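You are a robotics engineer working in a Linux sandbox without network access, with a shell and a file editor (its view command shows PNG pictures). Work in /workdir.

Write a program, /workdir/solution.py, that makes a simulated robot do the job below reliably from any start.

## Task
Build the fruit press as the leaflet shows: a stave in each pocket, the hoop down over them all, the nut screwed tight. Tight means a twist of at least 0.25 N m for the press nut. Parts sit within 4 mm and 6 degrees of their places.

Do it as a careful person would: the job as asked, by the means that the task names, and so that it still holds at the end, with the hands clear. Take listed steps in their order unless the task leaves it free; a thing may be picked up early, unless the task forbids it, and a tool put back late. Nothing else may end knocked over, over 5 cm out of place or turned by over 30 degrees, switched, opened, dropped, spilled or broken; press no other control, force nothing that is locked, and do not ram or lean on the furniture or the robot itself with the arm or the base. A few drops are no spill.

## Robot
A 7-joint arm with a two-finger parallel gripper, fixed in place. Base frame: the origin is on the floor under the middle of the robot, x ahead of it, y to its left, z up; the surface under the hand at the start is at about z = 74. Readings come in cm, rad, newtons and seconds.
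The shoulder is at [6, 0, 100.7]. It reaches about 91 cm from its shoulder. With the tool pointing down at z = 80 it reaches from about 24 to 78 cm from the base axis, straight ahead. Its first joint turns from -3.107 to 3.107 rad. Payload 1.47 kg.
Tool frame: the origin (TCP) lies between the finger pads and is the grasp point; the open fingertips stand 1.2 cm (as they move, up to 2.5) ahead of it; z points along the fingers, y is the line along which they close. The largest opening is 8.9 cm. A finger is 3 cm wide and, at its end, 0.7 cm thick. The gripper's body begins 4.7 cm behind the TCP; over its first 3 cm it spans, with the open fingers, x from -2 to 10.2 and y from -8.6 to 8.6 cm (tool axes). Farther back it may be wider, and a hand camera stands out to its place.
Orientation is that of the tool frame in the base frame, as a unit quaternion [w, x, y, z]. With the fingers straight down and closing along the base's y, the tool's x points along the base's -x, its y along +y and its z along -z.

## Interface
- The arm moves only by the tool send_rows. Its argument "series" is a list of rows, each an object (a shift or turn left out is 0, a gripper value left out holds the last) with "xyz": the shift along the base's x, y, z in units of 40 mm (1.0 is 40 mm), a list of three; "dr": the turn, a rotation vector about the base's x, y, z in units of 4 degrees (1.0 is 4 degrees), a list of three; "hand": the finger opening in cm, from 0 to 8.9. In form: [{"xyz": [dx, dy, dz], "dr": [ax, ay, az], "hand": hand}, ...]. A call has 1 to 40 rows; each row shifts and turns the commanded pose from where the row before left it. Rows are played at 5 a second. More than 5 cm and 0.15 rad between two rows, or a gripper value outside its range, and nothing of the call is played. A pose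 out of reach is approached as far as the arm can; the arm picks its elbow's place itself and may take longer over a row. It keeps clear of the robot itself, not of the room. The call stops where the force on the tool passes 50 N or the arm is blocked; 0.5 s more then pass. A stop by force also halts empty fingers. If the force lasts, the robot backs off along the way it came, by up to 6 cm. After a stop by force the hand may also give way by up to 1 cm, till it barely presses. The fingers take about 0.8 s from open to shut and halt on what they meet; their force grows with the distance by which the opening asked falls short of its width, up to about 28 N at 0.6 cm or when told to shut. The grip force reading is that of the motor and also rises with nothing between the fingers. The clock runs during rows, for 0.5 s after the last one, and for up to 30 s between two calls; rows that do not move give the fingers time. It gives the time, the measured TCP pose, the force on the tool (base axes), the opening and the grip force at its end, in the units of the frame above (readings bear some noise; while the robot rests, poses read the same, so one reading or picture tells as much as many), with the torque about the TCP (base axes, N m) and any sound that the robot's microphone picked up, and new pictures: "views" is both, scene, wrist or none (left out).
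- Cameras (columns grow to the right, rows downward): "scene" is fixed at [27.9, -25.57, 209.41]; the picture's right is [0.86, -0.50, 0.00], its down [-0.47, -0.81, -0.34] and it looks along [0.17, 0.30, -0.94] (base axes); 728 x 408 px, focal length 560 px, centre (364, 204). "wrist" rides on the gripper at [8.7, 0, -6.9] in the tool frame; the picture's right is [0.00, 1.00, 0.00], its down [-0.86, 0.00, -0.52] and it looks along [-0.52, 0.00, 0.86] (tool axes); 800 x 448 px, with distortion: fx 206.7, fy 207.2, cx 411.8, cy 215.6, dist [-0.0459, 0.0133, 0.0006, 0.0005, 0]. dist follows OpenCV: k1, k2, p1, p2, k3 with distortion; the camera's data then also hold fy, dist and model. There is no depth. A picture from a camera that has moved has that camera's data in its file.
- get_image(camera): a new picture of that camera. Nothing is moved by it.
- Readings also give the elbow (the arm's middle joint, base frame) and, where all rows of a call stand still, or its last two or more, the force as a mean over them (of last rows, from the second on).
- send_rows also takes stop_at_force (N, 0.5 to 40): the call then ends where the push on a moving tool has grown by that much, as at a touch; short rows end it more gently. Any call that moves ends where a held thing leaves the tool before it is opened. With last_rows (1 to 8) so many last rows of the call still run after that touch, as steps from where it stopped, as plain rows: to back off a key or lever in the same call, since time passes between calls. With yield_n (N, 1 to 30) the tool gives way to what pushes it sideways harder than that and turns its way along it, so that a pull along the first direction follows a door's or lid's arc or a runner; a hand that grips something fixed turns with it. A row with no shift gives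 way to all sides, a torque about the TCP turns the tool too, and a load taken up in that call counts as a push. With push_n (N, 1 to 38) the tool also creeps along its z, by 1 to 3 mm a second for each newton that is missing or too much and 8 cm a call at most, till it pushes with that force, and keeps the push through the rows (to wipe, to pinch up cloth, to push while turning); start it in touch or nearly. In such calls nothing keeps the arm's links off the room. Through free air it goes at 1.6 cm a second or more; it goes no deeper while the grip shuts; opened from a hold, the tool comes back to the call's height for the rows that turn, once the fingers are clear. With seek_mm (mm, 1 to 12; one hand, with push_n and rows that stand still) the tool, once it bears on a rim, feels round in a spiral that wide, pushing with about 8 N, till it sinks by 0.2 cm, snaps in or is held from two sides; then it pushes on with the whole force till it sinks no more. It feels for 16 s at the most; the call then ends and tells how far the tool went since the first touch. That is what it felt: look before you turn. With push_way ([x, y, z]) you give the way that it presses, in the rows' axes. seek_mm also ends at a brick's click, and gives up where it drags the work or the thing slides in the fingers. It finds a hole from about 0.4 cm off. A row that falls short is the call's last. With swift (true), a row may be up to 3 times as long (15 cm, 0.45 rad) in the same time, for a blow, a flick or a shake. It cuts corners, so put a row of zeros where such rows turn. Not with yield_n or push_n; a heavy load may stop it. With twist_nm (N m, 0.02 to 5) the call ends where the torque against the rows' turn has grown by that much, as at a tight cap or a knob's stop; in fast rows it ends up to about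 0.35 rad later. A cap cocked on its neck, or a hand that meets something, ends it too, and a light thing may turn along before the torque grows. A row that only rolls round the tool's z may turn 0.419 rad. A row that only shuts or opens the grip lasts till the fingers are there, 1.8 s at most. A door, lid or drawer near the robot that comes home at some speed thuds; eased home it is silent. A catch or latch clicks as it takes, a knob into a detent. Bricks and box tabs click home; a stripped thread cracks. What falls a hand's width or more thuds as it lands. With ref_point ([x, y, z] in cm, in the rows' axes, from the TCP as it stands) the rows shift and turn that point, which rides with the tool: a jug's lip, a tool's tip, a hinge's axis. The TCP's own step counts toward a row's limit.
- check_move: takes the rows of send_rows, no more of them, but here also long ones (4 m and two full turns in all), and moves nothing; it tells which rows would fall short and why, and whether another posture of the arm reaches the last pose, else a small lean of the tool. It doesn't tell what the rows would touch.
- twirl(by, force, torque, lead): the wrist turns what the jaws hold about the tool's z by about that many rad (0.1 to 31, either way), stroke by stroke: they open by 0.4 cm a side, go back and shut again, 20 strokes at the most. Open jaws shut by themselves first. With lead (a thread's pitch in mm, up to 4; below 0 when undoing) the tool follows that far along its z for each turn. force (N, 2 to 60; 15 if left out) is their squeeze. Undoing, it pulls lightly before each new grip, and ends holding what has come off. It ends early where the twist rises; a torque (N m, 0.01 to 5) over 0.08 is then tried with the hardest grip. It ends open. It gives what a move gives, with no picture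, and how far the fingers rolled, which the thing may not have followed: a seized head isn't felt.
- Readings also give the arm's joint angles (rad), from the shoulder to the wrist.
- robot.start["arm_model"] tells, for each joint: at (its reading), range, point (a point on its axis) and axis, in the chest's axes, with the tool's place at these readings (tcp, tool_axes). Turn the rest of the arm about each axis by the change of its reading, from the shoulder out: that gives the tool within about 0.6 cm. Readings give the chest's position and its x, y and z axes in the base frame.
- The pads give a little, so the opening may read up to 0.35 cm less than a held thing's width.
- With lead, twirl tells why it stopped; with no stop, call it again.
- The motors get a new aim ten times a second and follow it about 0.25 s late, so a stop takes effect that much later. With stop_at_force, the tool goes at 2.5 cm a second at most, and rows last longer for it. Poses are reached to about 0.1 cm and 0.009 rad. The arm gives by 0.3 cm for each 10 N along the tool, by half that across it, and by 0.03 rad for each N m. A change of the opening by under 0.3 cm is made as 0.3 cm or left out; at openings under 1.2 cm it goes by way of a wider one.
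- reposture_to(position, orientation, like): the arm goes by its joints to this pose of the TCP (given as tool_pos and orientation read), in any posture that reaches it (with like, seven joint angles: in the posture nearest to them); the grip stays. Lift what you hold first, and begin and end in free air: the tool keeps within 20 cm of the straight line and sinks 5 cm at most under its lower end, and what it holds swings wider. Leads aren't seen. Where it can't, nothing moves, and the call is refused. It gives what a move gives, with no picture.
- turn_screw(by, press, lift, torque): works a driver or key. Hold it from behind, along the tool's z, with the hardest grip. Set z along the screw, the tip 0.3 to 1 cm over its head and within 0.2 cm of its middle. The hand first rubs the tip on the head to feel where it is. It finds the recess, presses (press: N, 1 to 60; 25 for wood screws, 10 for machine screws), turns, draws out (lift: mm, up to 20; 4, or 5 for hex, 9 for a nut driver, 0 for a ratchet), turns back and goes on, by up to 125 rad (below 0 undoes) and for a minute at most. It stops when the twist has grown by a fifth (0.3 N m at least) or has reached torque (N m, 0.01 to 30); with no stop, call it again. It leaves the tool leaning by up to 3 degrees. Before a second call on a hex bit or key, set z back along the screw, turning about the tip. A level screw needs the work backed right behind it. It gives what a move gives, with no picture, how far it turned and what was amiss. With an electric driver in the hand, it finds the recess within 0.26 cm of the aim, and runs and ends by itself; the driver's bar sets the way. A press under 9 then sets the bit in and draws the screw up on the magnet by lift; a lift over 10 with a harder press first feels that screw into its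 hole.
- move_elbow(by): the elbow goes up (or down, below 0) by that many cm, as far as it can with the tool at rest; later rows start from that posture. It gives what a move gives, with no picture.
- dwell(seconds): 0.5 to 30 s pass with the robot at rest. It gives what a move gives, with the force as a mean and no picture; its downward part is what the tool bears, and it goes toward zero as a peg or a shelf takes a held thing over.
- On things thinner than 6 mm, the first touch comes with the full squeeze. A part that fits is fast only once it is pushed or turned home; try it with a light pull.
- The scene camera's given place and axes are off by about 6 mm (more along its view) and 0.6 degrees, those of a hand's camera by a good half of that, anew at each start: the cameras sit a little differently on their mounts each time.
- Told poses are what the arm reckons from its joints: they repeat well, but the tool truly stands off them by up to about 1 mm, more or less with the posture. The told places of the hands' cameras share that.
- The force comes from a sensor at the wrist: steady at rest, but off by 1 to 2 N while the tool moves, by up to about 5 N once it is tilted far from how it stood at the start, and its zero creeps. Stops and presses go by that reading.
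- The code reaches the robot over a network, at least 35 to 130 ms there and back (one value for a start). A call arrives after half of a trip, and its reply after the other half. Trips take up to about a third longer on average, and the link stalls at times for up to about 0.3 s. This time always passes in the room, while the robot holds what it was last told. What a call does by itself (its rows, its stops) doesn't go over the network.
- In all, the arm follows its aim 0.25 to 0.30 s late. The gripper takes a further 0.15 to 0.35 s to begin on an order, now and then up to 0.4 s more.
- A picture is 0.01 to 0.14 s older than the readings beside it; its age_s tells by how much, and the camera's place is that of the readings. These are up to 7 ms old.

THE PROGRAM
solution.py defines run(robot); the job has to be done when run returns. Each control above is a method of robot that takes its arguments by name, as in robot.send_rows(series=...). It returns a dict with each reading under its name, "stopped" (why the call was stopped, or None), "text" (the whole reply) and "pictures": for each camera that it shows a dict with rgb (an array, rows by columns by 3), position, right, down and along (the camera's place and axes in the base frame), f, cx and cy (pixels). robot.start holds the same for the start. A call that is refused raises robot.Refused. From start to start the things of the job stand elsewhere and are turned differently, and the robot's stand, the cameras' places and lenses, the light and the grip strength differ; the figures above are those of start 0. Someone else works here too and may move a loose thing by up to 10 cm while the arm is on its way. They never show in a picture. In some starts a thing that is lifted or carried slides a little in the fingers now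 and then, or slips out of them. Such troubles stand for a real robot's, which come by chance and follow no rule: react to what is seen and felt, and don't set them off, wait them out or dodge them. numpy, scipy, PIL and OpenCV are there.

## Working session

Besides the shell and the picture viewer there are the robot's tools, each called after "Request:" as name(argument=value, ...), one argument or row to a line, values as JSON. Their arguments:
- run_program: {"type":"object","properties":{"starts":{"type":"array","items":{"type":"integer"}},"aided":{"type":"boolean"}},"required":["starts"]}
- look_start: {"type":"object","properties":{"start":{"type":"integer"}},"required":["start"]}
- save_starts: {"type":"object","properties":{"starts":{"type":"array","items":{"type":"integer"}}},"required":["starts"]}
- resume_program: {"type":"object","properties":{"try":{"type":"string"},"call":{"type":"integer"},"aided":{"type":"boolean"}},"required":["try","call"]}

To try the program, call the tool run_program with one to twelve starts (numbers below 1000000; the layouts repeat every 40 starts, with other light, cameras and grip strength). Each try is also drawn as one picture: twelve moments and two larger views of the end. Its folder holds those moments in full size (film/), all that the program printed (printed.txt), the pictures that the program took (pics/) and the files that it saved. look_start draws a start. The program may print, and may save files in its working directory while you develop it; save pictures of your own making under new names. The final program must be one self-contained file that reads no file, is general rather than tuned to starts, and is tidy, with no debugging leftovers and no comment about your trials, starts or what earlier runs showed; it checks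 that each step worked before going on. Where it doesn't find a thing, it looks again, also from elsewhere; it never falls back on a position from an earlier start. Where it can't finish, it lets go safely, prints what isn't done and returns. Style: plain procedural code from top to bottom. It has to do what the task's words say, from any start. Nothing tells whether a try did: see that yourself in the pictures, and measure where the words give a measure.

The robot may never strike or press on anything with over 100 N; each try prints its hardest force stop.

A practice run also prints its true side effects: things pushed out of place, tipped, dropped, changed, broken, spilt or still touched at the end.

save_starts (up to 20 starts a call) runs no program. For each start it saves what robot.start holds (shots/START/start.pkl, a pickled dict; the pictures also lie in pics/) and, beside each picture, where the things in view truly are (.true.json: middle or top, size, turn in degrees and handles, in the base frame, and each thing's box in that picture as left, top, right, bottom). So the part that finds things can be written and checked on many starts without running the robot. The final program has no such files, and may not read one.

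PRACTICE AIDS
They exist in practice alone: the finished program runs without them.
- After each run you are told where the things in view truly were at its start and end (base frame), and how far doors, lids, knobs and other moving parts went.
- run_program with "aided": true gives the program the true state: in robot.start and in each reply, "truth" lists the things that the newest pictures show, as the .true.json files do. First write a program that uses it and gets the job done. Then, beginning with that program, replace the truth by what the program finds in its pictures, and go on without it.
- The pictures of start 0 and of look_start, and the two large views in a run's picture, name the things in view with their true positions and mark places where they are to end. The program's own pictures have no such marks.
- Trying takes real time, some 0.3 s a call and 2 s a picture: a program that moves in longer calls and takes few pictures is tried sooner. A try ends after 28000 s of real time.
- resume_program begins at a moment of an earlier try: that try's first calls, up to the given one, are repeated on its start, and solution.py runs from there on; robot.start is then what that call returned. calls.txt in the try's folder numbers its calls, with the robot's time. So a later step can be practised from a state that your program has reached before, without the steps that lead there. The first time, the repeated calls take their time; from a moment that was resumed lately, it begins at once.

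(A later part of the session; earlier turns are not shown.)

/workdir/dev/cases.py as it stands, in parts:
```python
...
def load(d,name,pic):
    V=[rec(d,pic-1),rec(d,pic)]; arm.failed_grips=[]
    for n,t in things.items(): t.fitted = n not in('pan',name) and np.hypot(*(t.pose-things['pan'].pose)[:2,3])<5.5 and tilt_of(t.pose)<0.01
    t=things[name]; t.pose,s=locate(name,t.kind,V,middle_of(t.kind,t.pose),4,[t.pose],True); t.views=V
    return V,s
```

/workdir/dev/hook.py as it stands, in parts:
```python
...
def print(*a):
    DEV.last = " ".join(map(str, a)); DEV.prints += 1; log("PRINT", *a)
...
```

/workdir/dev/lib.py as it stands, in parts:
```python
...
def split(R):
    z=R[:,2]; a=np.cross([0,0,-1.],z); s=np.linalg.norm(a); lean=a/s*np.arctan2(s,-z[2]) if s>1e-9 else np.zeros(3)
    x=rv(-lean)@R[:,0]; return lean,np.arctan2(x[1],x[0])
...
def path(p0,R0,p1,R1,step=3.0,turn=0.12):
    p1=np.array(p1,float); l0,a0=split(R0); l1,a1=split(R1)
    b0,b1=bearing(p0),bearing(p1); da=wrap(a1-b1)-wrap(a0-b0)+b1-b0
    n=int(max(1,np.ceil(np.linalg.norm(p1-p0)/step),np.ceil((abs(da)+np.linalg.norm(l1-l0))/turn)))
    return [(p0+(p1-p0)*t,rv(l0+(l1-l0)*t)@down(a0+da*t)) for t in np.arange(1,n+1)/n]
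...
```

```bash
cd /workdir && sed -n 1080,1480p solution.py
```

```text
        things[name] = Bag(kind=STAVE, pose=rack.pose @ pose((x, y, BOARD - TABLE)), fitted=False, views=rack.views)
    things["clutter"] = Bag(kind=CLUTTER, pose=rack.pose, fitted=False)
    find("tray", TRAY, centre, views, 45)
    tray = things["tray"]
    for name, kind in PARTS.items():
        guess, share = locate(name, kind, tray.views, tray.pose[:3, 3], 24)
        if share < 0.55:
            find(name, kind, tray.pose[:3, 3])
        else:
            things[name] = Bag(kind=kind, pose=guess, fitted=False, views=[])


def wake(robot):
    """Take in the start's readings and bring the arm into a plain posture, high over the table."""
    start, camera = robot.start, robot.start["pictures"]["wrist"]
    arm.robot, arm.held, arm.readings, arm.failed_grips = robot, None, 1, []
    arm.model, arm.chest = start["arm_model"], pose(start["chest position"], np.transpose(start["chest axes"]))
    arm.shoulder = apply(arm.chest, np.array(arm.model["point"][0]))
    note(start)
    arm.aim = arm.tool
    eye.f, eye.fy, eye.cx, eye.cy = (float(camera[key]) for key in ("f", "fy", "cx", "cy"))
    eye.dist, eye.size = [float(value) for value in camera["dist"]], np.array(camera["rgb"].shape[1::-1])
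    axes = Rotation.from_matrix(np.c_[camera["right"], camera["down"], camera["along"]]).as_matrix()
    eye.mount = eye.told_mount = inverse(arm.tool) @ pose(camera["position"], axes)
    play([shifted(arm.aim, UP * lift) for lift in np.linspace(0, max(0, TABLE + 36 - arm.tool[2, 3]), 6)])
    angle = float(np.clip(bearing(arm.tool[:3, 3]), -0.6, 0.6))
    reposture(pose(afield(38, angle, TABLE + 36), attitude(angle)))


# ---------------------------------------------------------------- taking a part

def easiest(grip, goals):
    """The goals for a part in this grip that the arm can reach and rise from, the easiest first."""
    tools = np.reshape(goals, (-1, 4, 4)) @ grip.tool
    costs = strain(tools) + strain(pose(7 * UP) @ tools)
    return [goals[index] for index in np.argsort(costs) if costs[index] < np.inf]


def has_room(heights, tool, width):
    """Whether the hand, from a little open to shut on a part of this width, keeps above the heights."""
    return dip(heights, tool, hand_skin(width, min(width + 1.6, 8.9))) < -0.04


def free_spots(kind, near, heights):
    """Flat places on and between the boards with room to set a part down and take it afresh, the nearest first."""
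    footprint = skin_of([ring(0, max(np.hypot(*kind.skin.T[:2]).max() + 0.7, 3), 0, 0.1)], 0.5)
    places = [afield(reach, angle, 0) for reach in np.arange(36, 71, 1.5) for angle in np.arange(-1.8, 1.8, 0.03)]
    spots = []
    for place in sorted(places, key=lambda place: np.linalg.norm(place - near)):
        if inset(place) > 3 and all(np.hypot(*(place - spot)[:2]) > 4 for spot in spots):
            under = heights[cells(footprint + place)]
            if np.ptp(under) < 0.3 and under.max() < BOARD + 0.3:
                spots.append(place + UP * under.max())
    return spots[:14]


def handy_grips(kind, place, heights):
    """The grips that arm and hand have room for at a part's pose, the best first, each with its frame on the part."""
    choices = [(place @ twin, grip) for twin in [np.eye(4)] + kind.twins for grip in kind.grips]
    tools = np.array([frame @ grip.tool for frame, grip in choices])
    costs = (strain(tools) + strain(tools @ pose(-7 * UP))) / 2 + [grip.cost for _, grip in choices]
    costs += sum(1.0 / (1 + np.linalg.norm(tools - failed, axis=(1, 2))) for failed in arm.failed_grips)
    for index in np.argsort(costs)[:np.isfinite(costs).sum()]:
        if has_room(heights, tools[index], choices[index][1].width):
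            yield choices[index]


def set_down_goals(kind, grip, attitude_there, spots, heights):
    """Poses at the spots, in one attitude but any turn, at which the hand can let go of a part."""
    rest = resting(kind, attitude_there, 0)
    goals = easiest(grip, [pose(spot) @ turn @ rest for spot in spots for turn in spins(12)])
    return [goal for goal in goals[:60] if has_room(heights, goal @ grip.tool, grip.width)]


def plan_to_stand(kind, place, spots, heights):
    """A grip and a free spot to stand a part upright. A squat part may be let go leaning, as it rights itself."""
    for frame, grip in handy_grips(kind, place, heights):
        ease = np.clip(grip.pitch, -0.35, 0.35) if kind in (NUT, SPACER) and abs(grip.pitch) > 0.8 else 0
        if grip.tool[2, 2] < 0.1 and abs(grip.tool[2, 1]) < 0.1:
            for goal in set_down_goals(kind, grip, pose(axes=rot(-ease * grip.tool[:3, 1])), spots, heights):
                return frame, grip, goal, False


def plan(name, seat):
    """Choose a grip and where to take the part.

    That is its seat if it can go there, else upright to a free spot, else to where it can be stood up.
    Returns the part's pose as the grip counts it, the grip, the goal, and whether that is the seat;
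    None where no grip will do.
    """
    kind, place = things[name].kind, things[name].pose
    over_staves = kind is HOOP and apart(place, things["pan"].pose @ seat) < 0.6
    heights = terrain(0.25, without=[name] + STAVES * int(over_staves))
    for frame, grip in handy_grips(kind, place, heights):
        if grip.seats:
            for goal in easiest(grip, [things["pan"].pose @ seat @ turn for turn in kind.alike]):
                return frame, grip, goal, True
    spots = free_spots(kind, place[:3, 3], heights)
    choice = plan_to_stand(kind, place, spots, heights)
    if choice:
        return choice
    for frame, grip in islice(handy_grips(kind, place, heights), 5):
        goals = set_down_goals(kind, grip, squared(frame), spots, heights)
        for goal in sorted(goals, key=lambda goal: goal[:3, 2] @ heading(bearing(goal[:3, 3])))[:8]:
            choice = choice or (frame, grip, goal, False)
            if plan_to_stand(kind, goal, spots, heights):
                return frame, grip, goal, False
    return choice


def grasp(name, frame, grip):
    """Shut the fingers on a thing, after a last look at it."""
    thing = things[name]
    travel(frame @ grip.tool @ pose(-7 * UP), hand=min(grip.width + 1.6, 8.9))
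    view, others = snap(), around(frame, name)
    if angle_between(frame, squared(frame)) < 0.01:
        frame, _ = fit(thing.kind, frame, [view], (*LEVEL[:5], 0.004), others, reaches=(5, 4, 3, 2, 1.5))
    else:
        frame, _ = fit(thing.kind, frame, thing.views + [view], LOOSE, others, reaches=(3, 2, 1.5, 1.5))
    if agreement(thing.kind, frame, [view], others) < 0.5 * thing.kind.clear:
        raise Trouble("it is no longer where it was")
    thing.pose, tool = frame, frame @ grip.tool
    arm.failed_grips.append(tool)
    go(tool @ pose(-3 * UP))
    if feel(tool, 6, 0.3) and apart(arm.tool, tool) > 0.3:
        raise Trouble("the fingers met something on the way to it")
    go(tool)
    settle(tool)
    set_hand(0)
    if abs(arm.opening - grip.width) > 0.5:
        raise Trouble("the fingers missed it")
    error = inverse(tool) @ arm.tool
    in_hand = inverse(grip.tool @ pose(error[:3, 3] * (1, 0, 1), rot(turn_of(error) * (0, 1, 0))))
    arm.held = Bag(name=name, kind=thing.kind, pose=in_hand, first_pose=in_hand, width=arm.opening)


def take(name, frame, grip):
    """Pick a part up. One that lies under the pan's rim is first drawn out."""
    grasp(name, frame, grip)
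    part = things.pop(name)
    points = apply(part.pose, part.kind.skin) - things["pan"].pose[:3, 3]
    distances = np.hypot(*points.T[:2])
    under = (distances < PAN_RADIUS) & (points[:, 2] < PAN_UNDERSIDE)
    if under.any():
        go(shifted(arm.aim, UP * np.clip(PAN_UNDERSIDE - 0.2 - points[under, 2].max(), 0.1, 1.2)), step=0.7)
        outward = heading(azimuth(points[distances.argmin()]))
        feel(shifted(arm.aim, (PAN_RADIUS + 0.5 - distances.min()) * outward), 6, 0.3)
    go(shifted(arm.aim, UP * (2.2 if part.kind is STAVE else 1.2)), step=0.7)
    arm.failed_grips.pop()


def drag(name):
    """Slide a part that no grip reaches toward open ground, pressing on its top with the shut fingertips."""
    part, heights = things[name], terrain(0.25, without=[name])
    points, middle = apply(part.pose, part.kind.skin), middle_of(part.kind, part.pose)

    def crowding(shift):
        way = points[::7] + np.linspace(0.2, 1, 5)[:, None, None] * shift
        astray = max(0, 3 - inset(middle + shift)) + max(0, abs(reach_of(middle + shift) - 50) - 10)
        return np.mean(heights[cells(way)] > way[..., 2] + 0.3) + 0.01 * astray

    shift = min((5 * heading(angle) for angle in np.linspace(0, 2 * np.pi, 72, endpoint=False)), key=crowding)
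    top = points[points[:, 2] > points[:, 2].max() - 0.2]
    spots = top[::len(top) // 80 + 1]
    backing = (np.linalg.norm(spots[:, None] - top, axis=2) < 0.7).sum(1)
    attitudes = [(tip @ turn)[:3, :3] @ attitude(0) for tip in spins(1) + tipped(20, 8) for turn in spins(12)]
    lowest_corners = [np.r_[np.clip(-10 * axes[2, :2], -1, 1) * (1.4, 0.6), fingertip(0)] for axes in attitudes]
    tools = np.array([pose(spot - axes @ corner, axes)
                      for spot in spots for axes, corner in zip(attitudes, lowest_corners)])
    costs = np.repeat(0.2 * np.linalg.norm(spots - middle, axis=1) - 1.5 * backing / backing.max(), len(attitudes))
    costs += strain(tools) + strain(tools @ pose(-7 * UP))
    for tool in tools[np.argsort(costs)[:np.isfinite(costs).sum()]]:
        if all(dip(heights, shifted(tool, share * shift), hand_skin(0)) < 0 for share in (0, 0.5, 1)):
            travel(tool @ pose(-4 * UP), hand=0)
            if feel(tool @ pose(0.3 * UP), 3, 0.2):
                play(between(arm.aim, shifted(arm.aim, shift), 0.4), push_n=4, push_way=[0, 0, -1])
            part.pose, part.views = shifted(part.pose, shift), []
            return go(arm.aim @ pose(-4 * UP))
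    raise Trouble("the fingers cannot reach it")


def tool_for(goal):
    """The tool's pose that puts the held part at a goal."""
    return goal @ inverse(arm.held.pose)


def held_height():
    return (arm.tool @ arm.held.pose)[2, 3]


def hang(view):
    """Fit how the part sits between the pads, which leave it free to slide and to swing about the closing line.

    Returns its pose in the tool frame, and its mark as a share of a clear one.
    """
    held = arm.held
    pads = view.tool @ pose((0, 0, fingertip(held.width) - 0.8))
    kind, doubt = held.kind, (0.3, 0.05, 0.3, 0.02, 0.05, 0.08 if held.kind is HOOP else 0.02)
    if kind is STAVE:
        kind, doubt = HELD_STAVE, (0.2, 0.03, 0.15, 0.01, 0.02, 0.003)
    start = view.tool @ held.pose
    frame, mark = fit(kind, start, [view], doubt, around(start), reaches=(5, 4, 3, 2), about=pads)
    for swing in sorted(np.arange(-12, 13) * 0.125, key=abs):
        if mark > 0.8 * kind.clear:
            break
        for x, z in product((0, -0.4, 0.4), (0, -0.4, 0.4, 0.8, 1.2)):
            moved = pads @ pose((x, 0, z), rot((0, swing, 0))) @ inverse(pads) @ start
            other, other_mark = fit(kind, moved, [view], doubt, around(start), reaches=(6, 4, 3, 2, 2), about=pads)
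            if other_mark > mark + 0.05 and (abs(swing) < 0.2 or other_mark > 0.7 * kind.clear):
                frame, mark = other, other_mark
    return inverse(view.tool) @ (face_lugs(frame, [view], 0.35) if kind is HOOP else frame), mark / kind.clear


def let_go(spare, rise):
    """Open the fingers a little and rise clear of the part."""
    width, arm.held = arm.opening, None
    set_hand(min(width + spare, 8.9))
    with suppress(Trouble):
        go(shifted(arm.aim, rise * UP), step=1.0)


def set_down(goal, doubt=0.7):
    """Stand the held part on a free spot, feeling for the last stretch."""
    name, kind = arm.held.name, arm.held.kind
    travel(tool_for(shifted(goal, UP * (doubt + 0.8))))
    go(tool_for(shifted(goal, UP * doubt)))
    feel(tool_for(shifted(goal, -0.4 * UP)), 3, 0.1)
    frame = goal if tilt_of(goal) > 0.4 else levelled(goal, goal[2, 3])
    things[name] = Bag(kind=kind, pose=frame, fitted=False, views=[])
    let_go(1.6, 3)


def put_aside():
    """Set the held part down on the nearest free spot, upright if that is easy, else as it hangs."""
    held, heights = arm.held, terrain(0.25)
    frame, grip = arm.tool @ held.pose, Bag(tool=inverse(held.pose), width=round(held.width, 1))
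    spots = free_spots(held.kind, frame[:3, 3], heights)
    upright = [np.eye(4)] if tilt_of(frame) < 0.6 else []
    for attitude_there in upright + [pose(axes=frame[:3, :3]), pose(axes=attitude(0)) @ held.pose]:
        for goal in set_down_goals(held.kind, grip, attitude_there, spots, heights - 1.5):
            return set_down(goal, 3.0)
    raise Trouble("there is no room to set it down")


# ---------------------------------------------------------------- keeping track of the pan

def press():
    """The names of the pan and of all that sits in it."""
    return ["pan"] + [name for name, thing in things.items() if thing.fitted]


def move_pan(frame):
    change = levelled(frame, TABLE) @ inverse(things["pan"].pose)
    for name in press():
        things[name].pose = change @ things[name].pose


def pan_is_there(view, least=0.55):
    """Whether a picture shows the pan about where it was, this clearly at least. A small shift is noted."""
    pan = things["pan"].pose
    others = around(pan, "pan")
    frame, mark = fit(PAN, pan, [view], (0.1, 0.1, 0.005, 0.0005, 0.0005, 0.01), others, reaches=(5, 4, 3, 2, 1.5))
    rival, rival_mark = fit(PAN, pan, [view], LEVEL, others, reaches=(12, 9, 6, 4, 3, 2, 1.5))
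    if mark < least * PAN.clear or (rival_mark > mark + 0.1 and apart(rival, frame) > 0.6):
        return False
    move_pan(frame)
    return True


def refind_pan():
    """Find the pan afresh, with all that sits in it, after it may have been moved."""
    centre = things["pan"].pose[:3, 3]
    views = glance(centre + 4 * UP, 36)
    frame, share = locate("pan", PAN, views, centre, 16, [things["pan"].pose])
    if share < 0.55:
        raise Trouble("the pan is no longer to be seen")
    move_pan(frame)
    views = [look(frame[:3, 3] + 4 * UP, 28, turn, 0.3) for turn in (-1.5, 0, 1.5)]
    move_pan(face_spout(fit(PAN, frame, views, LEVEL, around(frame, "pan"))[0], views, spins(180)))
    move_pan(fit(PAN, things["pan"].pose, views, (*LEVEL[:5], 0.01), around(frame, "pan"), reaches=(3, 2, 1.5, 1.5))[0])


def pan_is_handy():
    """Whether upright fingers reach all the pan's pockets."""
    return 33 < reach_of(things["pan"].pose[:3, 3]) < 63.4


def fetch_pan():
    """Slide the pan by its spindle to the nearest free place where it is handy. It is too heavy to lift clear."""
    refind_pan()
    centre, heights = things["pan"].pose[:3, 3], terrain(without=press())
    footprint = skin_of([ring(0, 9.7, 0, 0.1)], 0.7)

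    def effort(place):
        crowding = np.mean(heights[cells(footprint + np.linspace(centre, place, 8)[:, None])] > TABLE + 0.5)
        return np.linalg.norm(place - centre) + 500 * crowding + max(0, 4 - inset(place))

    reach = np.clip(reach_of(centre), 36, 62.3)
    place = min((afield(reach, bearing(centre) + angle, TABLE) for angle in np.linspace(-0.2, 0.2, 41)), key=effort)
    choice = next(handy_grips(PAN, things["pan"].pose, terrain(0.25, without=["pan"])), None)
    if not choice:
        raise Trouble("the pan cannot be brought within reach")
    grasp("pan", *choice)
    start = arm.tool
    try:
        go(shifted(arm.aim, 0.35 * UP))
        feel(shifted(arm.aim, place - centre), 25, 0.4)
    finally:
        move_pan(shifted(things["pan"].pose, (arm.tool - start)[:3, 3]))
        let_go(2.4, 5)
    refind_pan()


# ---------------------------------------------------------------- putting a part in its place

def way_round(start, end):
    """Waypoints for a stave that keep it outside the pan on its way to the end, as far as the arm's reach allows."""
    centre = things["pan"].pose[:3, 3] * (1, 1, 0)
    (first, distance), (last, radius) = ((azimuth(each[:3, 3] - centre), np.hypot(*(each[:3, 3] - centre)[:2]))
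                                         for each in (start, end))
    sweep = wrap(last - first)
    sweep = np.sign(sweep) * max(0, abs(sweep) - np.arccos(min(1, radius / distance)))
    way = []
    for angle in last - np.linspace(sweep, 0, int(abs(sweep) / 0.5) + 2):
        places = [centre + UP * end[2, 3] + length * heading(angle) for length in np.linspace(radius, 5.2, 12)]
        way.append(pose(next((place for place in places if 27 < reach_of(place) < 68.7), places[-1]), end[:3, :3]))
    return way[:-1] + [shifted(way[-1], UP * max(0, dip(terrain(1.0), way[-1], STAVE.skin) + 0.7))]


def bring(goal):
    """Carry the held part to a pose at the pan."""
    way = way_round(arm.tool @ arm.held.pose, goal) if arm.held.kind is STAVE else [goal]
    travel(*[tool_for(each) for each in way])


def measure_held(view, goal):
    """Note how the part at this goal sits in the hand. A stave that shows poorly there is looked at beside the pan."""
    held, centre = arm.held, things["pan"].pose[:3, 3]
    in_hand, share = hang(view)
    doubtful = held.kind is STAVE and share < 0.8
    if doubtful:
        beside = afield(reach_of(centre) + np.copysign(13, 46 - reach_of(centre)), bearing(centre), goal[2, 3])
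        bring(pose(beside, goal[:3, :3]))
        in_hand, share = max((in_hand, share), hang(snap()), key=lambda entry: entry[1])
        if share < 0.5:
            raise Trouble("it does not hang in the fingers as it should")
    held.pose = in_hand
    if np.dot(in_hand[:3, 2], held.first_pose[:3, 2]) < np.cos(0.3):
        raise Trouble("it has swung round in the fingers")
    if doubtful:
        bring(goal)


def hover(seat, above):
    """Carry the held part to a pose given from its seat, and look at how it and the pan stand."""
    for least in (0.78, 0.65, 0.55):
        if not pan_is_handy():
            raise Trouble("the pan has been moved out of reach")
        goal = things["pan"].pose @ above @ seat
        bring(goal)
        view = snap()
        if pan_is_there(view, least):
            return measure_held(view, goal)
        refind_pan()
    raise Trouble("the pan does not stay in its place")


def insert(goal, mouth, entry, offsets, force):
    """Lower the held part `entry` cm into an opening at the height `mouth`; where it lands on the edge, try beside."""
    for offset in offsets:
        aim = shifted(goal, offset + UP * (mouth - goal[2, 3]))
        above = tool_for(shifted(aim, 0.45 * UP))
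        go(shifted(arm.aim, UP * max(0, above[2, 3] - arm.aim[2, 3])), above, step=1.5)
        settle(above, arm.held.pose[:3, 3])
        feel(tool_for(shifted(aim, -UP * (entry + 0.3))), force, 0.12)
        if held_height() < mouth - entry:
            return
    go(shifted(arm.aim, UP))
    raise Trouble("it does not go in")


def lower(height, force):
    """Slide the entered part on down to a height, as far as it goes with a light push."""
    for _ in range(2):
        if not feel(shifted(arm.aim, UP * (height - held_height())), force, 0.25) or held_height() < height + 0.3:
            return


def spiral(step):
    """Offsets at which to try an opening: the middle, then two rings around it."""
    return [np.zeros(3)] + [turns * step * heading(2 * np.pi * k / count)
                            for turns, count in ((1, 6), (2, 10)) for k in range(count)]


def touch(name, kind, seat):
    """Press lightly on a part's top with the fingertips, if need be astride the spindle, and note whether it sits."""
    goal = things["pan"].pose @ seat
    opening, above = (0, 1.9) if kind is STAVE else (2.0, 3.4)
    upright = rot(-lean_and_roll(arm.aim)[0]) @ arm.aim[:3, :3]
    top = pose(goal[:3, 3] + UP * (2 * kind.middle[2] + fingertip(opening)), upright)
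    go(shifted(top, above * UP), hand=opening)
```

```bash
cd /workdir && sed -n 1480,1560p solution.py; echo ......; sed -n 1640,1804p solution.py
```

```text
    go(shifted(top, above * UP), hand=opening)
    settle(shifted(top, above * UP), within=0.15)
    touched = feel(shifted(top, -0.5 * UP), 4, 0.25)
    if touched and arm.tool[2, 3] > top[2, 3] + 0.25:
        feel(shifted(top, -0.5 * UP), 12, 0.15)
    proud = arm.tool[2, 3] - top[2, 3]
    go(shifted(top, (above + 0.6) * UP))
    if not touched:
        raise Trouble("it is not in its place")
    things[name] = Bag(kind=kind, pose=shifted(goal, UP * proud * (proud > 0.3)), fitted=proud <= 0.3, views=[])
    if proud > 0.3:
        raise Trouble("it stands proud")


def put_stave(seat):
    """Bring a stave in from outside the ring, between its neighbours, and down into its pocket."""
    name, outward = arm.held.name, seat[:3, 3] * (1, 1, 0) / 5.2
    hover(seat, pose(5.3 * outward + 2.4 * UP))
    goal = things["pan"].pose @ seat
    outward = things["pan"].pose[:3, :3] @ outward
    along, offset = np.cross(UP, outward), (arm.tool @ arm.held.pose - goal)[:3, 3]
    over = shifted(goal, UP * max(offset[2], 2.4))
    go(tool_for(shifted(over, offset @ outward * outward)), step=1.2)
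    if feel(tool_for(over), 8, 0.5) or (offset[2] > 3.5 and feel(tool_for(shifted(goal, 2.4 * UP)), 6, 0.4)):
        raise Trouble("it does not pass between its neighbours")
    offsets = [a * along + b * outward for b in (0, 0.2, -0.2) for a in (0, 0.14, -0.14, 0.28, -0.28)]
    insert(goal, goal[2, 3] + 1.7, 0.4, offsets, 10)
    lower(goal[2, 3] + 0.05, 10)
    let_go(0.6, 3.8)
    touch(name, STAVE, seat)


def sits(kind, frame, goal, within):
    """Whether a part at this pose is in its place. Only the hoop can lie there turned the wrong way."""
    square = kind is not HOOP or min(angle_between(frame, goal @ turn) for turn in kind.alike) < 0.08
    off = np.linalg.norm(middle_of(kind, frame) - middle_of(kind, goal))
    return square and abs(frame[2, 2]) > 0.995 and off < within


def see_seated(name, kind, seat):
    """Look whether a part that was just let go sits in its place, and note where it is."""
    goal = things["pan"].pose @ seat
    view, others = snap(), around(goal)
    doubt = (0.08, 0.08, 0.5, 0.02, 0.02, 0.1)
    fits = [fit(kind, shifted(goal, UP * lift), [view], doubt, others)
            for lift in np.arange(0, SPINDLE_TOP - seat[2, 3], 0.6)]
    frame, mark = max(fits, key=lambda entry: entry[1] + 0.05 * (apart(entry[0], goal) < 0.6))
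    if mark < 0.5 * kind.clear:
        raise Trouble("it is not on the press")
    frame = face_lugs(frame, [view], 0.35) if kind is HOOP else frame
    good = sits(kind, frame, goal, 0.25 + 0.025 * apart(goal, view.tool @ eye.mount))
    things[name] = Bag(kind=kind, pose=goal if good else frame, fitted=good, views=[])
    if not good:
        raise Trouble("it does not sit right")


def put_hoop(seat):
    """Lower the hoop over the spindle and down over the staves' tops."""
    hover(seat, pose(UP * (SPINDLE_TOP + 0.9 - seat[2, 3])))
    goal = things["pan"].pose @ seat
    go(tool_for(shifted(goal, UP * (held_height() - goal[2, 3]))))
    insert(goal, goal[2, 3] + 1.6, 0.6, spiral(0.2), 4)
    lower(goal[2, 3], 5)
    let_go(1.0, 5)
    see_seated("hoop", HOOP, seat)


def thread_on(seat, entry):
    """Lower the held part over the spindle's tip."""
    for _ in range(3):
        hover(seat, pose(UP * (SPINDLE_TOP + 0.9 - seat[2, 3])))
        insert(things["pan"].pose @ seat, TABLE + SPINDLE_TOP, entry, spiral(0.15), 5)
        if pan_is_there(snap()):
            return
        go(shifted(arm.aim, 2 * UP))
    raise Trouble("the pan does not stay in its place")


def put_on_spindle(seat):
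    """Take a part down the spindle as far as the hand has room; from there it slides."""
    name, kind = arm.held.name, arm.held.kind
......
def screw_down():
    """Turn the nut, stroke by stroke, until it is tight on the washer. False where it has come off the spindle."""
    tight = False
    for _ in range(40):
        try:
            nut = see_nut()
            if nut is None:
                refind_pan()
                travel(over_spindle(0, TABLE + SPINDLE_TOP + 2.8))
                nut = see_nut()
            if nut is None:
                return False
            down = nut[2, 3] < NUT_SEAT + 0.4
            if tight and down:
                return True
            tight = False
            regrip(nut)
            if stroke():
                if down:
                    tight = tighten()
                else:
                    stroke(2.2)
        except Trouble as trouble:
            print(f"nut: {trouble}")
    let_go(1.3, 4)
    raise Trouble("the nut does not screw down")


# ---------------------------------------------------------------- the job

ATTEMPTS = 20       # for each part


def withdraw():
    """After a mishap, open fingers that hold nothing a little, and rise."""
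    with suppress(Trouble):
        if not arm.held:
            set_hand(min(arm.opening + 1.0, 8.9))
            go(shifted(arm.aim, 6 * UP), step=1.0)


def found_on_press(name, kind, seat):
    """Look whether a part that was lost over the pan has dropped into it. A small one on the spindle is felt for."""
    centre, small = things["pan"].pose[:3, 3], kind in (SPACER, WASHER)
    if not pan_is_there(look(centre + 4 * UP, 30, pitch=0.3), 0.7):
        refind_pan()
    goal = things["pan"].pose @ seat
    seen = inspect(name, kind, goal, 0.7 if small else 0.85)
    astray = seen and np.hypot(*(middle_of(kind, things[name].pose) - goal[:3, 3])[:2]) > 1.2
    if small and not astray and pan_is_handy():
        things.pop(name, None)
        with suppress(Trouble):
            travel(over_spindle(0, TABLE + SPINDLE_TOP + 3))
            touch(name, kind, seat)
    return name in things


def track(name, kind, seat, last_seen, sure):
    """Make sure where a part is, and whether it is in its place already."""
    for board, looks in ((things["rack"], BARE_RACK), (things["tray"], TRAY)):
        if not sure and lies_on(board, last_seen, 5):
            follow_board(board, looks)
    if name in things and not (sure and things[name].views):
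        inspect(name, kind, things[name].pose)
    over_pan = np.hypot(*(last_seen - things["pan"].pose[:3, 3])[:2]) < 10
    if name not in things and not (over_pan and found_on_press(name, kind, seat)):
        find(name, kind, last_seen)
    things[name].fitted = kind is not NUT and sits(kind, things[name].pose, things["pan"].pose @ seat, 0.35)


def prepare():
    """Find everything before anything is touched."""
    for _ in range(5):
        try:
            return survey()
        except Trouble as trouble:
            print(f"looking round: {trouble}")
            withdraw()
    raise Trouble("the parts were not all found, so nothing has been built")


def install(name, kind, seat, put):
    """Bring one part to its seat (a pose in the pan's frame), starting over after a mishap."""
    last_seen, sure, misses, stuck = things["pan"].pose[:3, 3], True, 0, 0
    arm.failed_grips = []
    for _ in range(ATTEMPTS):
        try:
            if arm.held and (misses > 1 or arm.held.name != name or not pan_is_handy()):
                put_aside()
            if arm.held:
                refind_pan()
            else:
                if not pan_is_handy():
                    fetch_pan()
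                if name in things:
                    last_seen = middle_of(kind, things[name].pose)
                track(name, kind, seat, last_seen, sure)
                if things[name].fitted:
                    return
                choice = plan(name, seat)
                if not choice:
                    stuck += 1
                    drag(name)
                    continue
                frame, grip, goal, to_seat = choice
                place, misses = inverse(things["pan"].pose) @ goal, 0 if to_seat else 2
                take(name, frame, grip)
                if not to_seat:
                    set_down(goal)
                    continue
            put(place)
            return
        except Trouble as trouble:
            print(f"{name}: {trouble}")
            last_seen, sure, misses = arm.tool[:3, 3], False, misses + 1
            withdraw()
            if stuck > 3:
                break
    raise Trouble(f"the {name} is not in its place")


def fill_pocket(seat):
    """Put the loose stave that is nearest to the pan into a pocket; if that fails, the next one."""
    names = [name for name in STAVES if name not in press()]
    names.sort(key=lambda name: apart(things[name].pose, things["pan"].pose) if name in things else 0)
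    for name in names[:3]:
        with suppress(Trouble):
            return install(name, STAVE, seat, put_stave)
    raise Trouble("a pocket is still without its stave")


def fit_nut():
    """Start the nut on the spindle and screw it tight."""
    for _ in range(3):
        pan = things["pan"].pose
        seat = spin(bearing(pan[:3, 3]) + 1.5 - azimuth(pan[:3, 0])) @ pose((0, 0, NUT_SEAT - TABLE))
        install("nut", NUT, seat, start_nut)
        if screw_down():
            return
        print("nut: it has come off the spindle")
    raise Trouble("the nut does not stay on the spindle")


def run(robot):
    """Build the press in the leaflet's order."""
    try:
        wake(robot)
        prepare()
        install("strainer", STRAINER, pose((0, 0, 3.4)), put_on_spindle)
        install("plate", PLATE, pose((0, 0, 4.8)), put_on_spindle)
        for turn in spins(10):
            fill_pocket(turn @ pose((5.2, 0, 3.4)))
        install("hoop", HOOP, pose((0, 0, 9.4)), put_hoop)
        install("spacer", SPACER, pose((0, 0, 9.0)), put_on_spindle)
        install("washer", WASHER, pose((0, 0, 12.2)), put_on_spindle)
        fit_nut()
        print("The press is built.")
    except (Trouble, Missing) as trouble:
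        order = ["strainer", "plate", *STAVES, "hoop", "spacer", "washer", "nut"]
        left = [name for name in order if name not in press()]
        print(f"Not done: {trouble}. Still to be fitted: {', '.join(left)}.")
        with suppress(Trouble):
            if arm.held:
                put_aside()
    withdraw()
```

```bash
cd /workdir && ls runs/031_start86/pics | sed -n 1,60p | tr '\n' ' '; cat runs/031_start86/pics/$(ls runs/031_start86/pics | grep json | sed -n 20p) | head -c 1200; echo; cat dev/build.sh; ls dev src
```

```text
000_scene.json 000_scene.png 000_wrist.json 000_wrist.png 005_wrist.json 005_wrist.png 008_wrist.json 008_wrist.png 011_wrist.json 011_wrist.png 016_wrist.json 016_wrist.png 020_wrist.json 020_wrist.png 023_wrist.json 023_wrist.png 026_wrist.json 026_wrist.png 029_wrist.json 029_wrist.png 031_wrist.json 031_wrist.png 034_wrist.json 034_wrist.png 036_wrist.json 036_wrist.png 039_wrist.json 039_wrist.png 042_wrist.json 042_wrist.png 047_wrist.json 047_wrist.png 058_wrist.json 058_wrist.png 061_wrist.json 061_wrist.png 066_wrist.json 066_wrist.png 070_wrist.json 070_wrist.png 076_wrist.json 076_wrist.png 080_wrist.json 080_wrist.png 088_wrist.json 088_wrist.png 092_wrist.json 092_wrist.png 096_wrist.json 096_wrist.png 1001_wrist.json 1001_wrist.png 1003_wrist.json 1003_wrist.png 1005_wrist.json 1005_wrist.png 1007_wrist.json 1007_wrist.png 1009_wrist.json 1009_wrist.png {"position": [79.79, -2.62, 92.41], "right": [-0.4706, -0.8824, -0.0028], "down": [-0.7429, 0.398, -0.5382], "along": [0.476, -0.2512, -0.8428], "f": 206.7, "cx": 411.8, "cy": 215.6, "fy": 207.2, "dist": [-0.0459, 0.0133, 0.0006, 0.0005, 0], "model": "radial", "age_s": 0.025}
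#!/bin/bash
# build.sh [extra files...]: concatenates the sources, extras and the dev hook
cd /workdir; cat src/[a-z]_*.py "$@" dev/hook.py > solution.py; python3 -c "import ast;ast.parse(open('solution.py').read())"
dev:
M4.npy
_state.py
ba.py
base.py
bench.pkl
bench.py
bench.sh
benchshow.py
build.sh
cal4.npy
calib.py
cam.py
cases.py
cmp.py
ed.py
hook.py
hoopyaw.py
kin.py
lg.sh
lib.py
mkbench.py
mot.py
pics.py
rep.py
replay.py
replay.sh
resume.py
run_drag.py
run_drop.py
run_elbow.py
run_nut.py
run_survey.py
sheet0.png
sheet1.png
sheet2.png
sheet3.png
sheet4.png
show.py
show.sh
state.py
t.py
tab.py
tint.pkl
tint.py
v.png
v2.png

src:
a_base.py
b_parts.py
c_vision.py
d_arm.py
e_find.py
f_handle.py
z_run.py
```

```bash
cd /workdir && cat > /tmp/lp.py <<'E'
import sys,json,glob,os,re
run,a,b=sys.argv[1],int(sys.argv[2]),int(sys.argv[3])
calls={int(l.split()[0]):l.split()[1] for l in open(f'runs/{run}/calls.txt')}
for f in sorted(glob.glob(f'runs/{run}/pics/*wrist.json'),key=lambda f:int(os.path.basename(f).split('_')[0])):
    n=int(os.path.basename(f).split('_')[0])
    if a<=n<=b:
        j=json.load(open(f)); print(n,calls.get(n),[round(x) for x in j['position']],end=' | ')
E
python3 /tmp/lp.py 031_start86 0 420; cat dev/pics.py; sed -n 30,75p dev/hook.py | head -5; cat dev/hook.py
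```

```text
0 None [30, -5, 117] | 5 15.8 [49, 0, 115] | 8 20.3 [55, 8, 98] | 11 27.1 [65, 1, 92] | 16 35.1 [58, 20, 102] | 20 44.4 [51, 37, 92] | 23 81.0 [49, 28, 98] | 26 99.4 [58, 20, 108] | 29 135.7 [38, 33, 107] | 31 138.2 [52, 47, 106] | 34 143.9 [74, 0, 106] | 36 147.9 [88, 0, 106] | 39 152.4 [74, 4, 93] | 42 156.0 [82, 1, 93] | 47 165.6 [84, 1, 94] | 58 192.4 [63, 21, 102] | 61 199.5 [64, 21, 100] | 66 206.2 [64, 21, 98] | 70 213.2 [80, -3, 92] | 76 232.6 [87, -7, 95] | 80 237.3 [88, -7, 96] | 88 251.8 [61, 20, 105] | 92 259.1 [61, 20, 103] | 96 266.1 [61, 20, 100] | 101 274.8 [53, 26, 97] | 110 294.2 [71, 17, 95] | 130 411.7 [64, 22, 107] | 133 426.1 [61, 22, 103] | 135 429.4 [69, 24, 97] | 138 435.0 [51, 18, 102] | 140 447.4 [68, 24, 101] | 144 463.3 [51, 33, 98] | 146 469.0 [59, 38, 96] | 150 505.6 [57, 28, 117] | 152 508.9 [74, 38, 116] | 155 524.2 [75, 16, 98] | 158 546.3 [83, 15, 95] | 161 549.8 [73, 12, 98] | 165 566.0 [82, 11, 94] | 167 581.6 [73, 32, 93] | 170 583.7 [81, 32, 96] | 174 603.6 [35, 16, 117] | 176 606.9 [54, 27, 116] | 179 616.6 [62, 22, 104] | 181 620.6 [70, 24, 97] | 184 631.3 [49, 35, 98] | 186 634.7 [55, 29, 96] | 189 653.7 [39, 1, 117] | 191 687.3 [61, 0, 116] | 193 690.7 [69, -8, 94] | 196 706.3 [77, -11, 93] | 199 712.1 [64, 0, 117] | 204 740.3 [84, 1, 116] | 206 746.0 [23, 28, 117] | 208 749.1 [35, 47, 116] | 211 754.5 [37, 49, 117] | 214 759.3 [48, 66, 116] | 216 774.0 [36, 44, 101] | 218 777.1 [40, 51, 98] | 221 810.8 [51, 18, 102] | 223 814.2 [68, 24, 101] | 226 852.2 [56, 1, 96] | 228 870.9 [64, 1, 94] | 230 874.2 [41, 29, 97] | 233 908.0 [47, 23, 95] | 242 952.7 [38, 33, 107] | 244 965.0 [52, 47, 106] | 247 968.5 [40, 28, 96] | 250 981.6 [47, 33, 94] | 253 997.3 [36, 24, 101] | 255 1007.1 [46, 32, 101] | 257 1008.3 [35, 16, 117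] | 259 1011.3 [54, 27, 116] | 262 1025.1 [49, 35, 98] | 264 1028.5 [55, 29, 96] | 266 1047.4 [23, 28, 117] | 268 1048.5 [36, 47, 116] | 271 1060.3 [48, 35, 98] | 273 1065.8 [55, 30, 96] | 275 1068.7 [47, 43, 98] | 277 1102.2 [54, 38, 96] | 279 1105.6 [56, 28, 117] | 281 1139.1 [74, 38, 116] | 284 1157.4 [39, 1, 117] | 286 1162.1 [61, 1, 116] | 288 1165.8 [71, -10, 93] | 291 1170.7 [78, -13, 94] | 295 1178.0 [37, 49, 117] | 300 1199.6 [48, 66, 116] | 303 1202.8 [35, 45, 101] | 305 1207.0 [40, 51, 98] | 307 1211.5 [64, 0, 117] | 310 1229.7 [84, 1, 116] | 313 1263.0 [36, 25, 101] | 315 1266.4 [46, 32, 101] | 318 1288.9 [35, 16, 117] | 320 1319.8 [54, 27, 116] | 322 1323.6 [49, 35, 98] | 324 1329.0 [55, 29, 96] | 328 1348.0 [55, 38, 102] | 333 1370.8 [38, 33, 107] | 335 1404.5 [52, 47, 106] | 337 1407.6 [45, 38, 102] | 339 1417.9 [51, 44, 100] | 343 1435.9 [38, 33, 107] | 345 1439.2 [52, 47, 106] | 347 1450.7 [40, 35, 98] | 349 1454.1 [47, 30, 95] | 352 1464.7 [35, 30, 101] | 354 1470.4 [45, 40, 101] | 356 1485.7 [48, 32, 97] | 358 1486.8 [55, 37, 94] | 360 1489.5 [23, 28, 117] | 362 1492.8 [35, 47, 116] | 366 1508.8 [48, 35, 98] | 369 1543.6 [55, 30, 96] | 372 1558.9 [47, 43, 98] | 374 1563.6 [54, 38, 96] | 376 1567.9 [35, 16, 117] | 378 1570.3 [54, 27, 116] | 381 1576.4 [37, 49, 117] | 383 1580.7 [48, 66, 116] | 385 1583.5 [35, 44, 101] | 387 1587.5 [40, 51, 98] | 389 1590.7 [56, 28, 117] | 391 1593.7 [74, 38, 116] | 393 1598.0 [39, 1, 117] | 395 1601.6 [61, 1, 116] | 397 1607.1 [71, -10, 93] | 400 1610.3 [79, -14, 94] | 403 1627.6 [64, 1, 117] | 408 1637.8 [84, 0, 116] | 410 1640.2 [35, 30, 101] | 412 1642.8 [45, 40, 101] | 415 1648.8 [61, 22, 103] | 417 1653.2 [69, 25, 97] | 420 1658.8 [50, 23, 97] | # pics.py run half call...: the last picture before each call, centred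 on the pan (or x,y,z via env C)
exec(open('/workdir/dev/t.py').read())
import os
d='/workdir/runs/'+sys.argv[1]; half=float(sys.argv[2]); ims=[]
for call in sys.argv[3:]:
    call,*c=call.split(':')
    pic=[int(l.split()[-1]) for l in open(d+'/log.txt') if ' pic ' in l and int(l[1:].split()[0])<=int(call)][-1]
    v=rec(d,pic); c=np.array(c[0].split(','),float) if c else things['pan'].pose[:3,3]+5*UP
    ims.append(over(v,[],c,half,340,txt=f'{call} pic {pic}'))
ims+=[ims[0]*0]*(-len(ims)%4 if len(ims)>4 else 0)
cv2.imwrite('/tmp/m.png',np.vstack([np.hstack(ims[i:i+4]) for i in range(0,len(ims),4)]))
def fit(kind, start, views, *a, **k):
    f, m = _fit(kind, start, views, *a, **k)
    if not DEV.quiet: log("    fit", KINDS.get(id(kind)), len(views), ypr(start), "->", ypr(f), round(float(m), 2))
    return f, m
def _trace(n):

# ================= development hook (not part of the final program)
import pickle, time, builtins, json
DEV = Bag(n=0, truth=None, log=open("log.txt", "w"), t0=time.time(), sim=0, calls=0, quiet=False, prints=0, last='')
np.set_printoptions(precision=2, suppress=True, linewidth=200)
def log(*a):
    builtins.print(f"[{DEV.calls} {DEV.sim:.0f}s]", *a, file=DEV.log, flush=True)
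def ypr(f): return np.r_[f[:3, 3], np.degrees(azimuth(f[:3, 0])), np.degrees(tilt_of(f))].round(2)
class Spy:
    def __init__(s, robot): s._r = robot; s.start = robot.start; s.Refused = robot.Refused
    def __getattr__(s, name):
        f = getattr(s._r, name)
        def call(**kw):
            if name == "send_rows" and globals().get("meddle"): kw = meddle(kw)
            r = f(**kw); DEV.calls += 1; DEV.sim = r.get("time_s", DEV.sim)
            if name == "get_image":
                DEV.truth = r.get("truth")
                rec = dict(rgb=r["pictures"]["wrist"]["rgb"], tool=arm.tool, opening=arm.opening, truth=DEV.truth, eye=dict(vars(eye)), shoulder=arm.shoulder,
                           things={k: t.pose for k, t in things.items()}, held=arm.held and (arm.held.name, arm.held.pose), call=DEV.calls)
                pickle.dump(rec, open(f"v{DEV.n:03d}.pkl", "wb")); log("pic", DEV.n); DEV.n += 1
            elif "tool_pos" in r:
                heard = [l for l in r["text"].split("\n") if "heard" in l]
                log(" ", name, len(kw.get("series", [])), {k: v for k, v in kw.items() if k not in ("series", "like", "position", "orientation")} or "", r["tool_pos"], "F", r["force"], "T", r["wrist_torque"], "w", r["gripper_width"], "J", np.round(r["joint angles"], 1), (r["stopped"] or "")[:60], *heard)
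            return r
        return call
def print(*a):
    DEV.last = " ".join(map(str, a)); DEV.prints += 1; log("PRINT", *a)
_fit = fit
KINDS = {id(v): k for k, v in list(globals().items()) if isinstance(v, Bag) and hasattr(v, "solids")}
def fit(kind, start, views, *a, **k):
    f, m = _fit(kind, start, views, *a, **k)
    if not DEV.quiet: log("    fit", KINDS.get(id(kind)), len(views), ypr(start), "->", ypr(f), round(float(m), 2))
    return f, m
def _trace(n):
    f = globals()[n]
    def g(*a, **k):
        log("STEP", n, a[0] if a and isinstance(a[0], str) else ""); return f(*a, **k)
    globals()[n] = g
for _n in "install insert lower touch set_down put_aside fetch_pan refind_pan find inspect grasp hover let_go see_seated regrip see_nut found_on_press drag untwist".split():
    if _n != "untwist": _trace(_n)
_locate = sightings
def sightings(name, kind, views, place, radius, *a, **k):
    DEV.quiet = True; t = time.time()
    try: res = _locate(name, kind, views, place, radius, *a, **k); f, m = res[0]
    finally: DEV.quiet = False
    tr = ""
    if f is not None and DEV.truth:
        mid = middle_of(kind, f); key = name.split()[0]
        c = [t_ for t_ in DEV.truth if key in t_["name"] and "board" not in t_["name"]]
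        if c: b = min(c, key=lambda t_: np.linalg.norm(mid - t_["centre"])); tr = f"truth off {np.linalg.norm(mid - b['centre']):.2f} tilt {b['tilt']}"
    log("LOCATE", name, radius, f is not None and ypr(f), round(float(m), 2), f"{time.time() - t:.0f}s", tr, "next", [round(float(x[1]), 2) for x in res[1:3]]); return res
_plan = plan
def plan(name, seat):
    r = _plan(name, seat)
    if r: log("PLAN", name, ypr(r[0]), "w", r[1].width, "pitch", round(np.degrees(r[1].pitch)), "goal", ypr(r[2]), r[3])
    return r
_fm = fit_mount
def fit_mount(g, v):
    DEV.quiet = True; f = _fm(g, v); DEV.quiet = False
    log("    fit PAN 6", ypr(f), np.round([agreement(PAN, f, [x]) for x in v], 2)); return f
_run = run
def run(robot):
    try: _run(Spy(robot))
    except Exception:
        import traceback; print(traceback.format_exc()[-400:])
    builtins.print(DEV.last, "| prints", DEV.prints, "sim", DEV.sim, "calls", DEV.calls, "pics", DEV.n, "real", round(time.time() - DEV.t0))
_hang = hang
def hang(v):
    DEV.quiet = True
    try: p, s = _hang(v)
    finally: DEV.quiet = False
    log("    HANG", arm.held.name, ypr(v.tool @ arm.held.pose), "->", ypr(v.tool @ p), round(float(s), 2)); return p, s
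```

```bash
cd /workdir && sed -n 100,135p runs/031_start86/calls.txt | tr '\n' ';'; cat > /tmp/mont.py <<'E'
import sys,cv2,numpy as np
run=sys.argv[1]; ims=[]
for n in sys.argv[2:]:
    im=cv2.imread(f'/workdir/runs/{run}/pics/{int(n):03d}_wrist.png'); cv2.putText(im,n,(5,25),0,0.9,(0,255,255),2); ims.append(im)
if len(ims)%2: ims.append(ims[0]*0)
cv2.imwrite('/tmp/m.png',np.vstack([np.hstack(ims[i:i+2]) for i in range(0,len(ims),2)]))
E
python3 /tmp/mont.py 031_start86 101 110 130 133 135 144
```

```text
100 273.0 s send_rows;101 274.8 s send_rows;102 276.0 s send_rows;103 278.8 s send_rows;104 280.2 s send_rows;105 281.8 s send_rows;106 284.2 s send_rows;107 285.3 s send_rows;108 290.9 s send_rows;109 290.9 s get_image;110 294.2 s send_rows;111 294.2 s get_image;112 297.5 s send_rows;113 297.6 s get_image;114 312.1 s send_rows;115 312.1 s get_image;116 315.2 s send_rows;117 315.3 s get_image;118 346.2 s move_elbow;119 349.4 s send_rows;120 349.5 s get_image;121 352.9 s send_rows;122 352.9 s get_image;123 369.5 s move_elbow;124 372.8 s send_rows;125 372.9 s get_image;126 376.2 s send_rows;127 376.2 s get_image;128 410.2 s send_rows;129 410.3 s get_image;130 411.7 s move_elbow;131 415.1 s send_rows;132 415.1 s get_image;133 426.1 s move_elbow;134 429.3 s send_rows;135 429.4 s get_image;
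```

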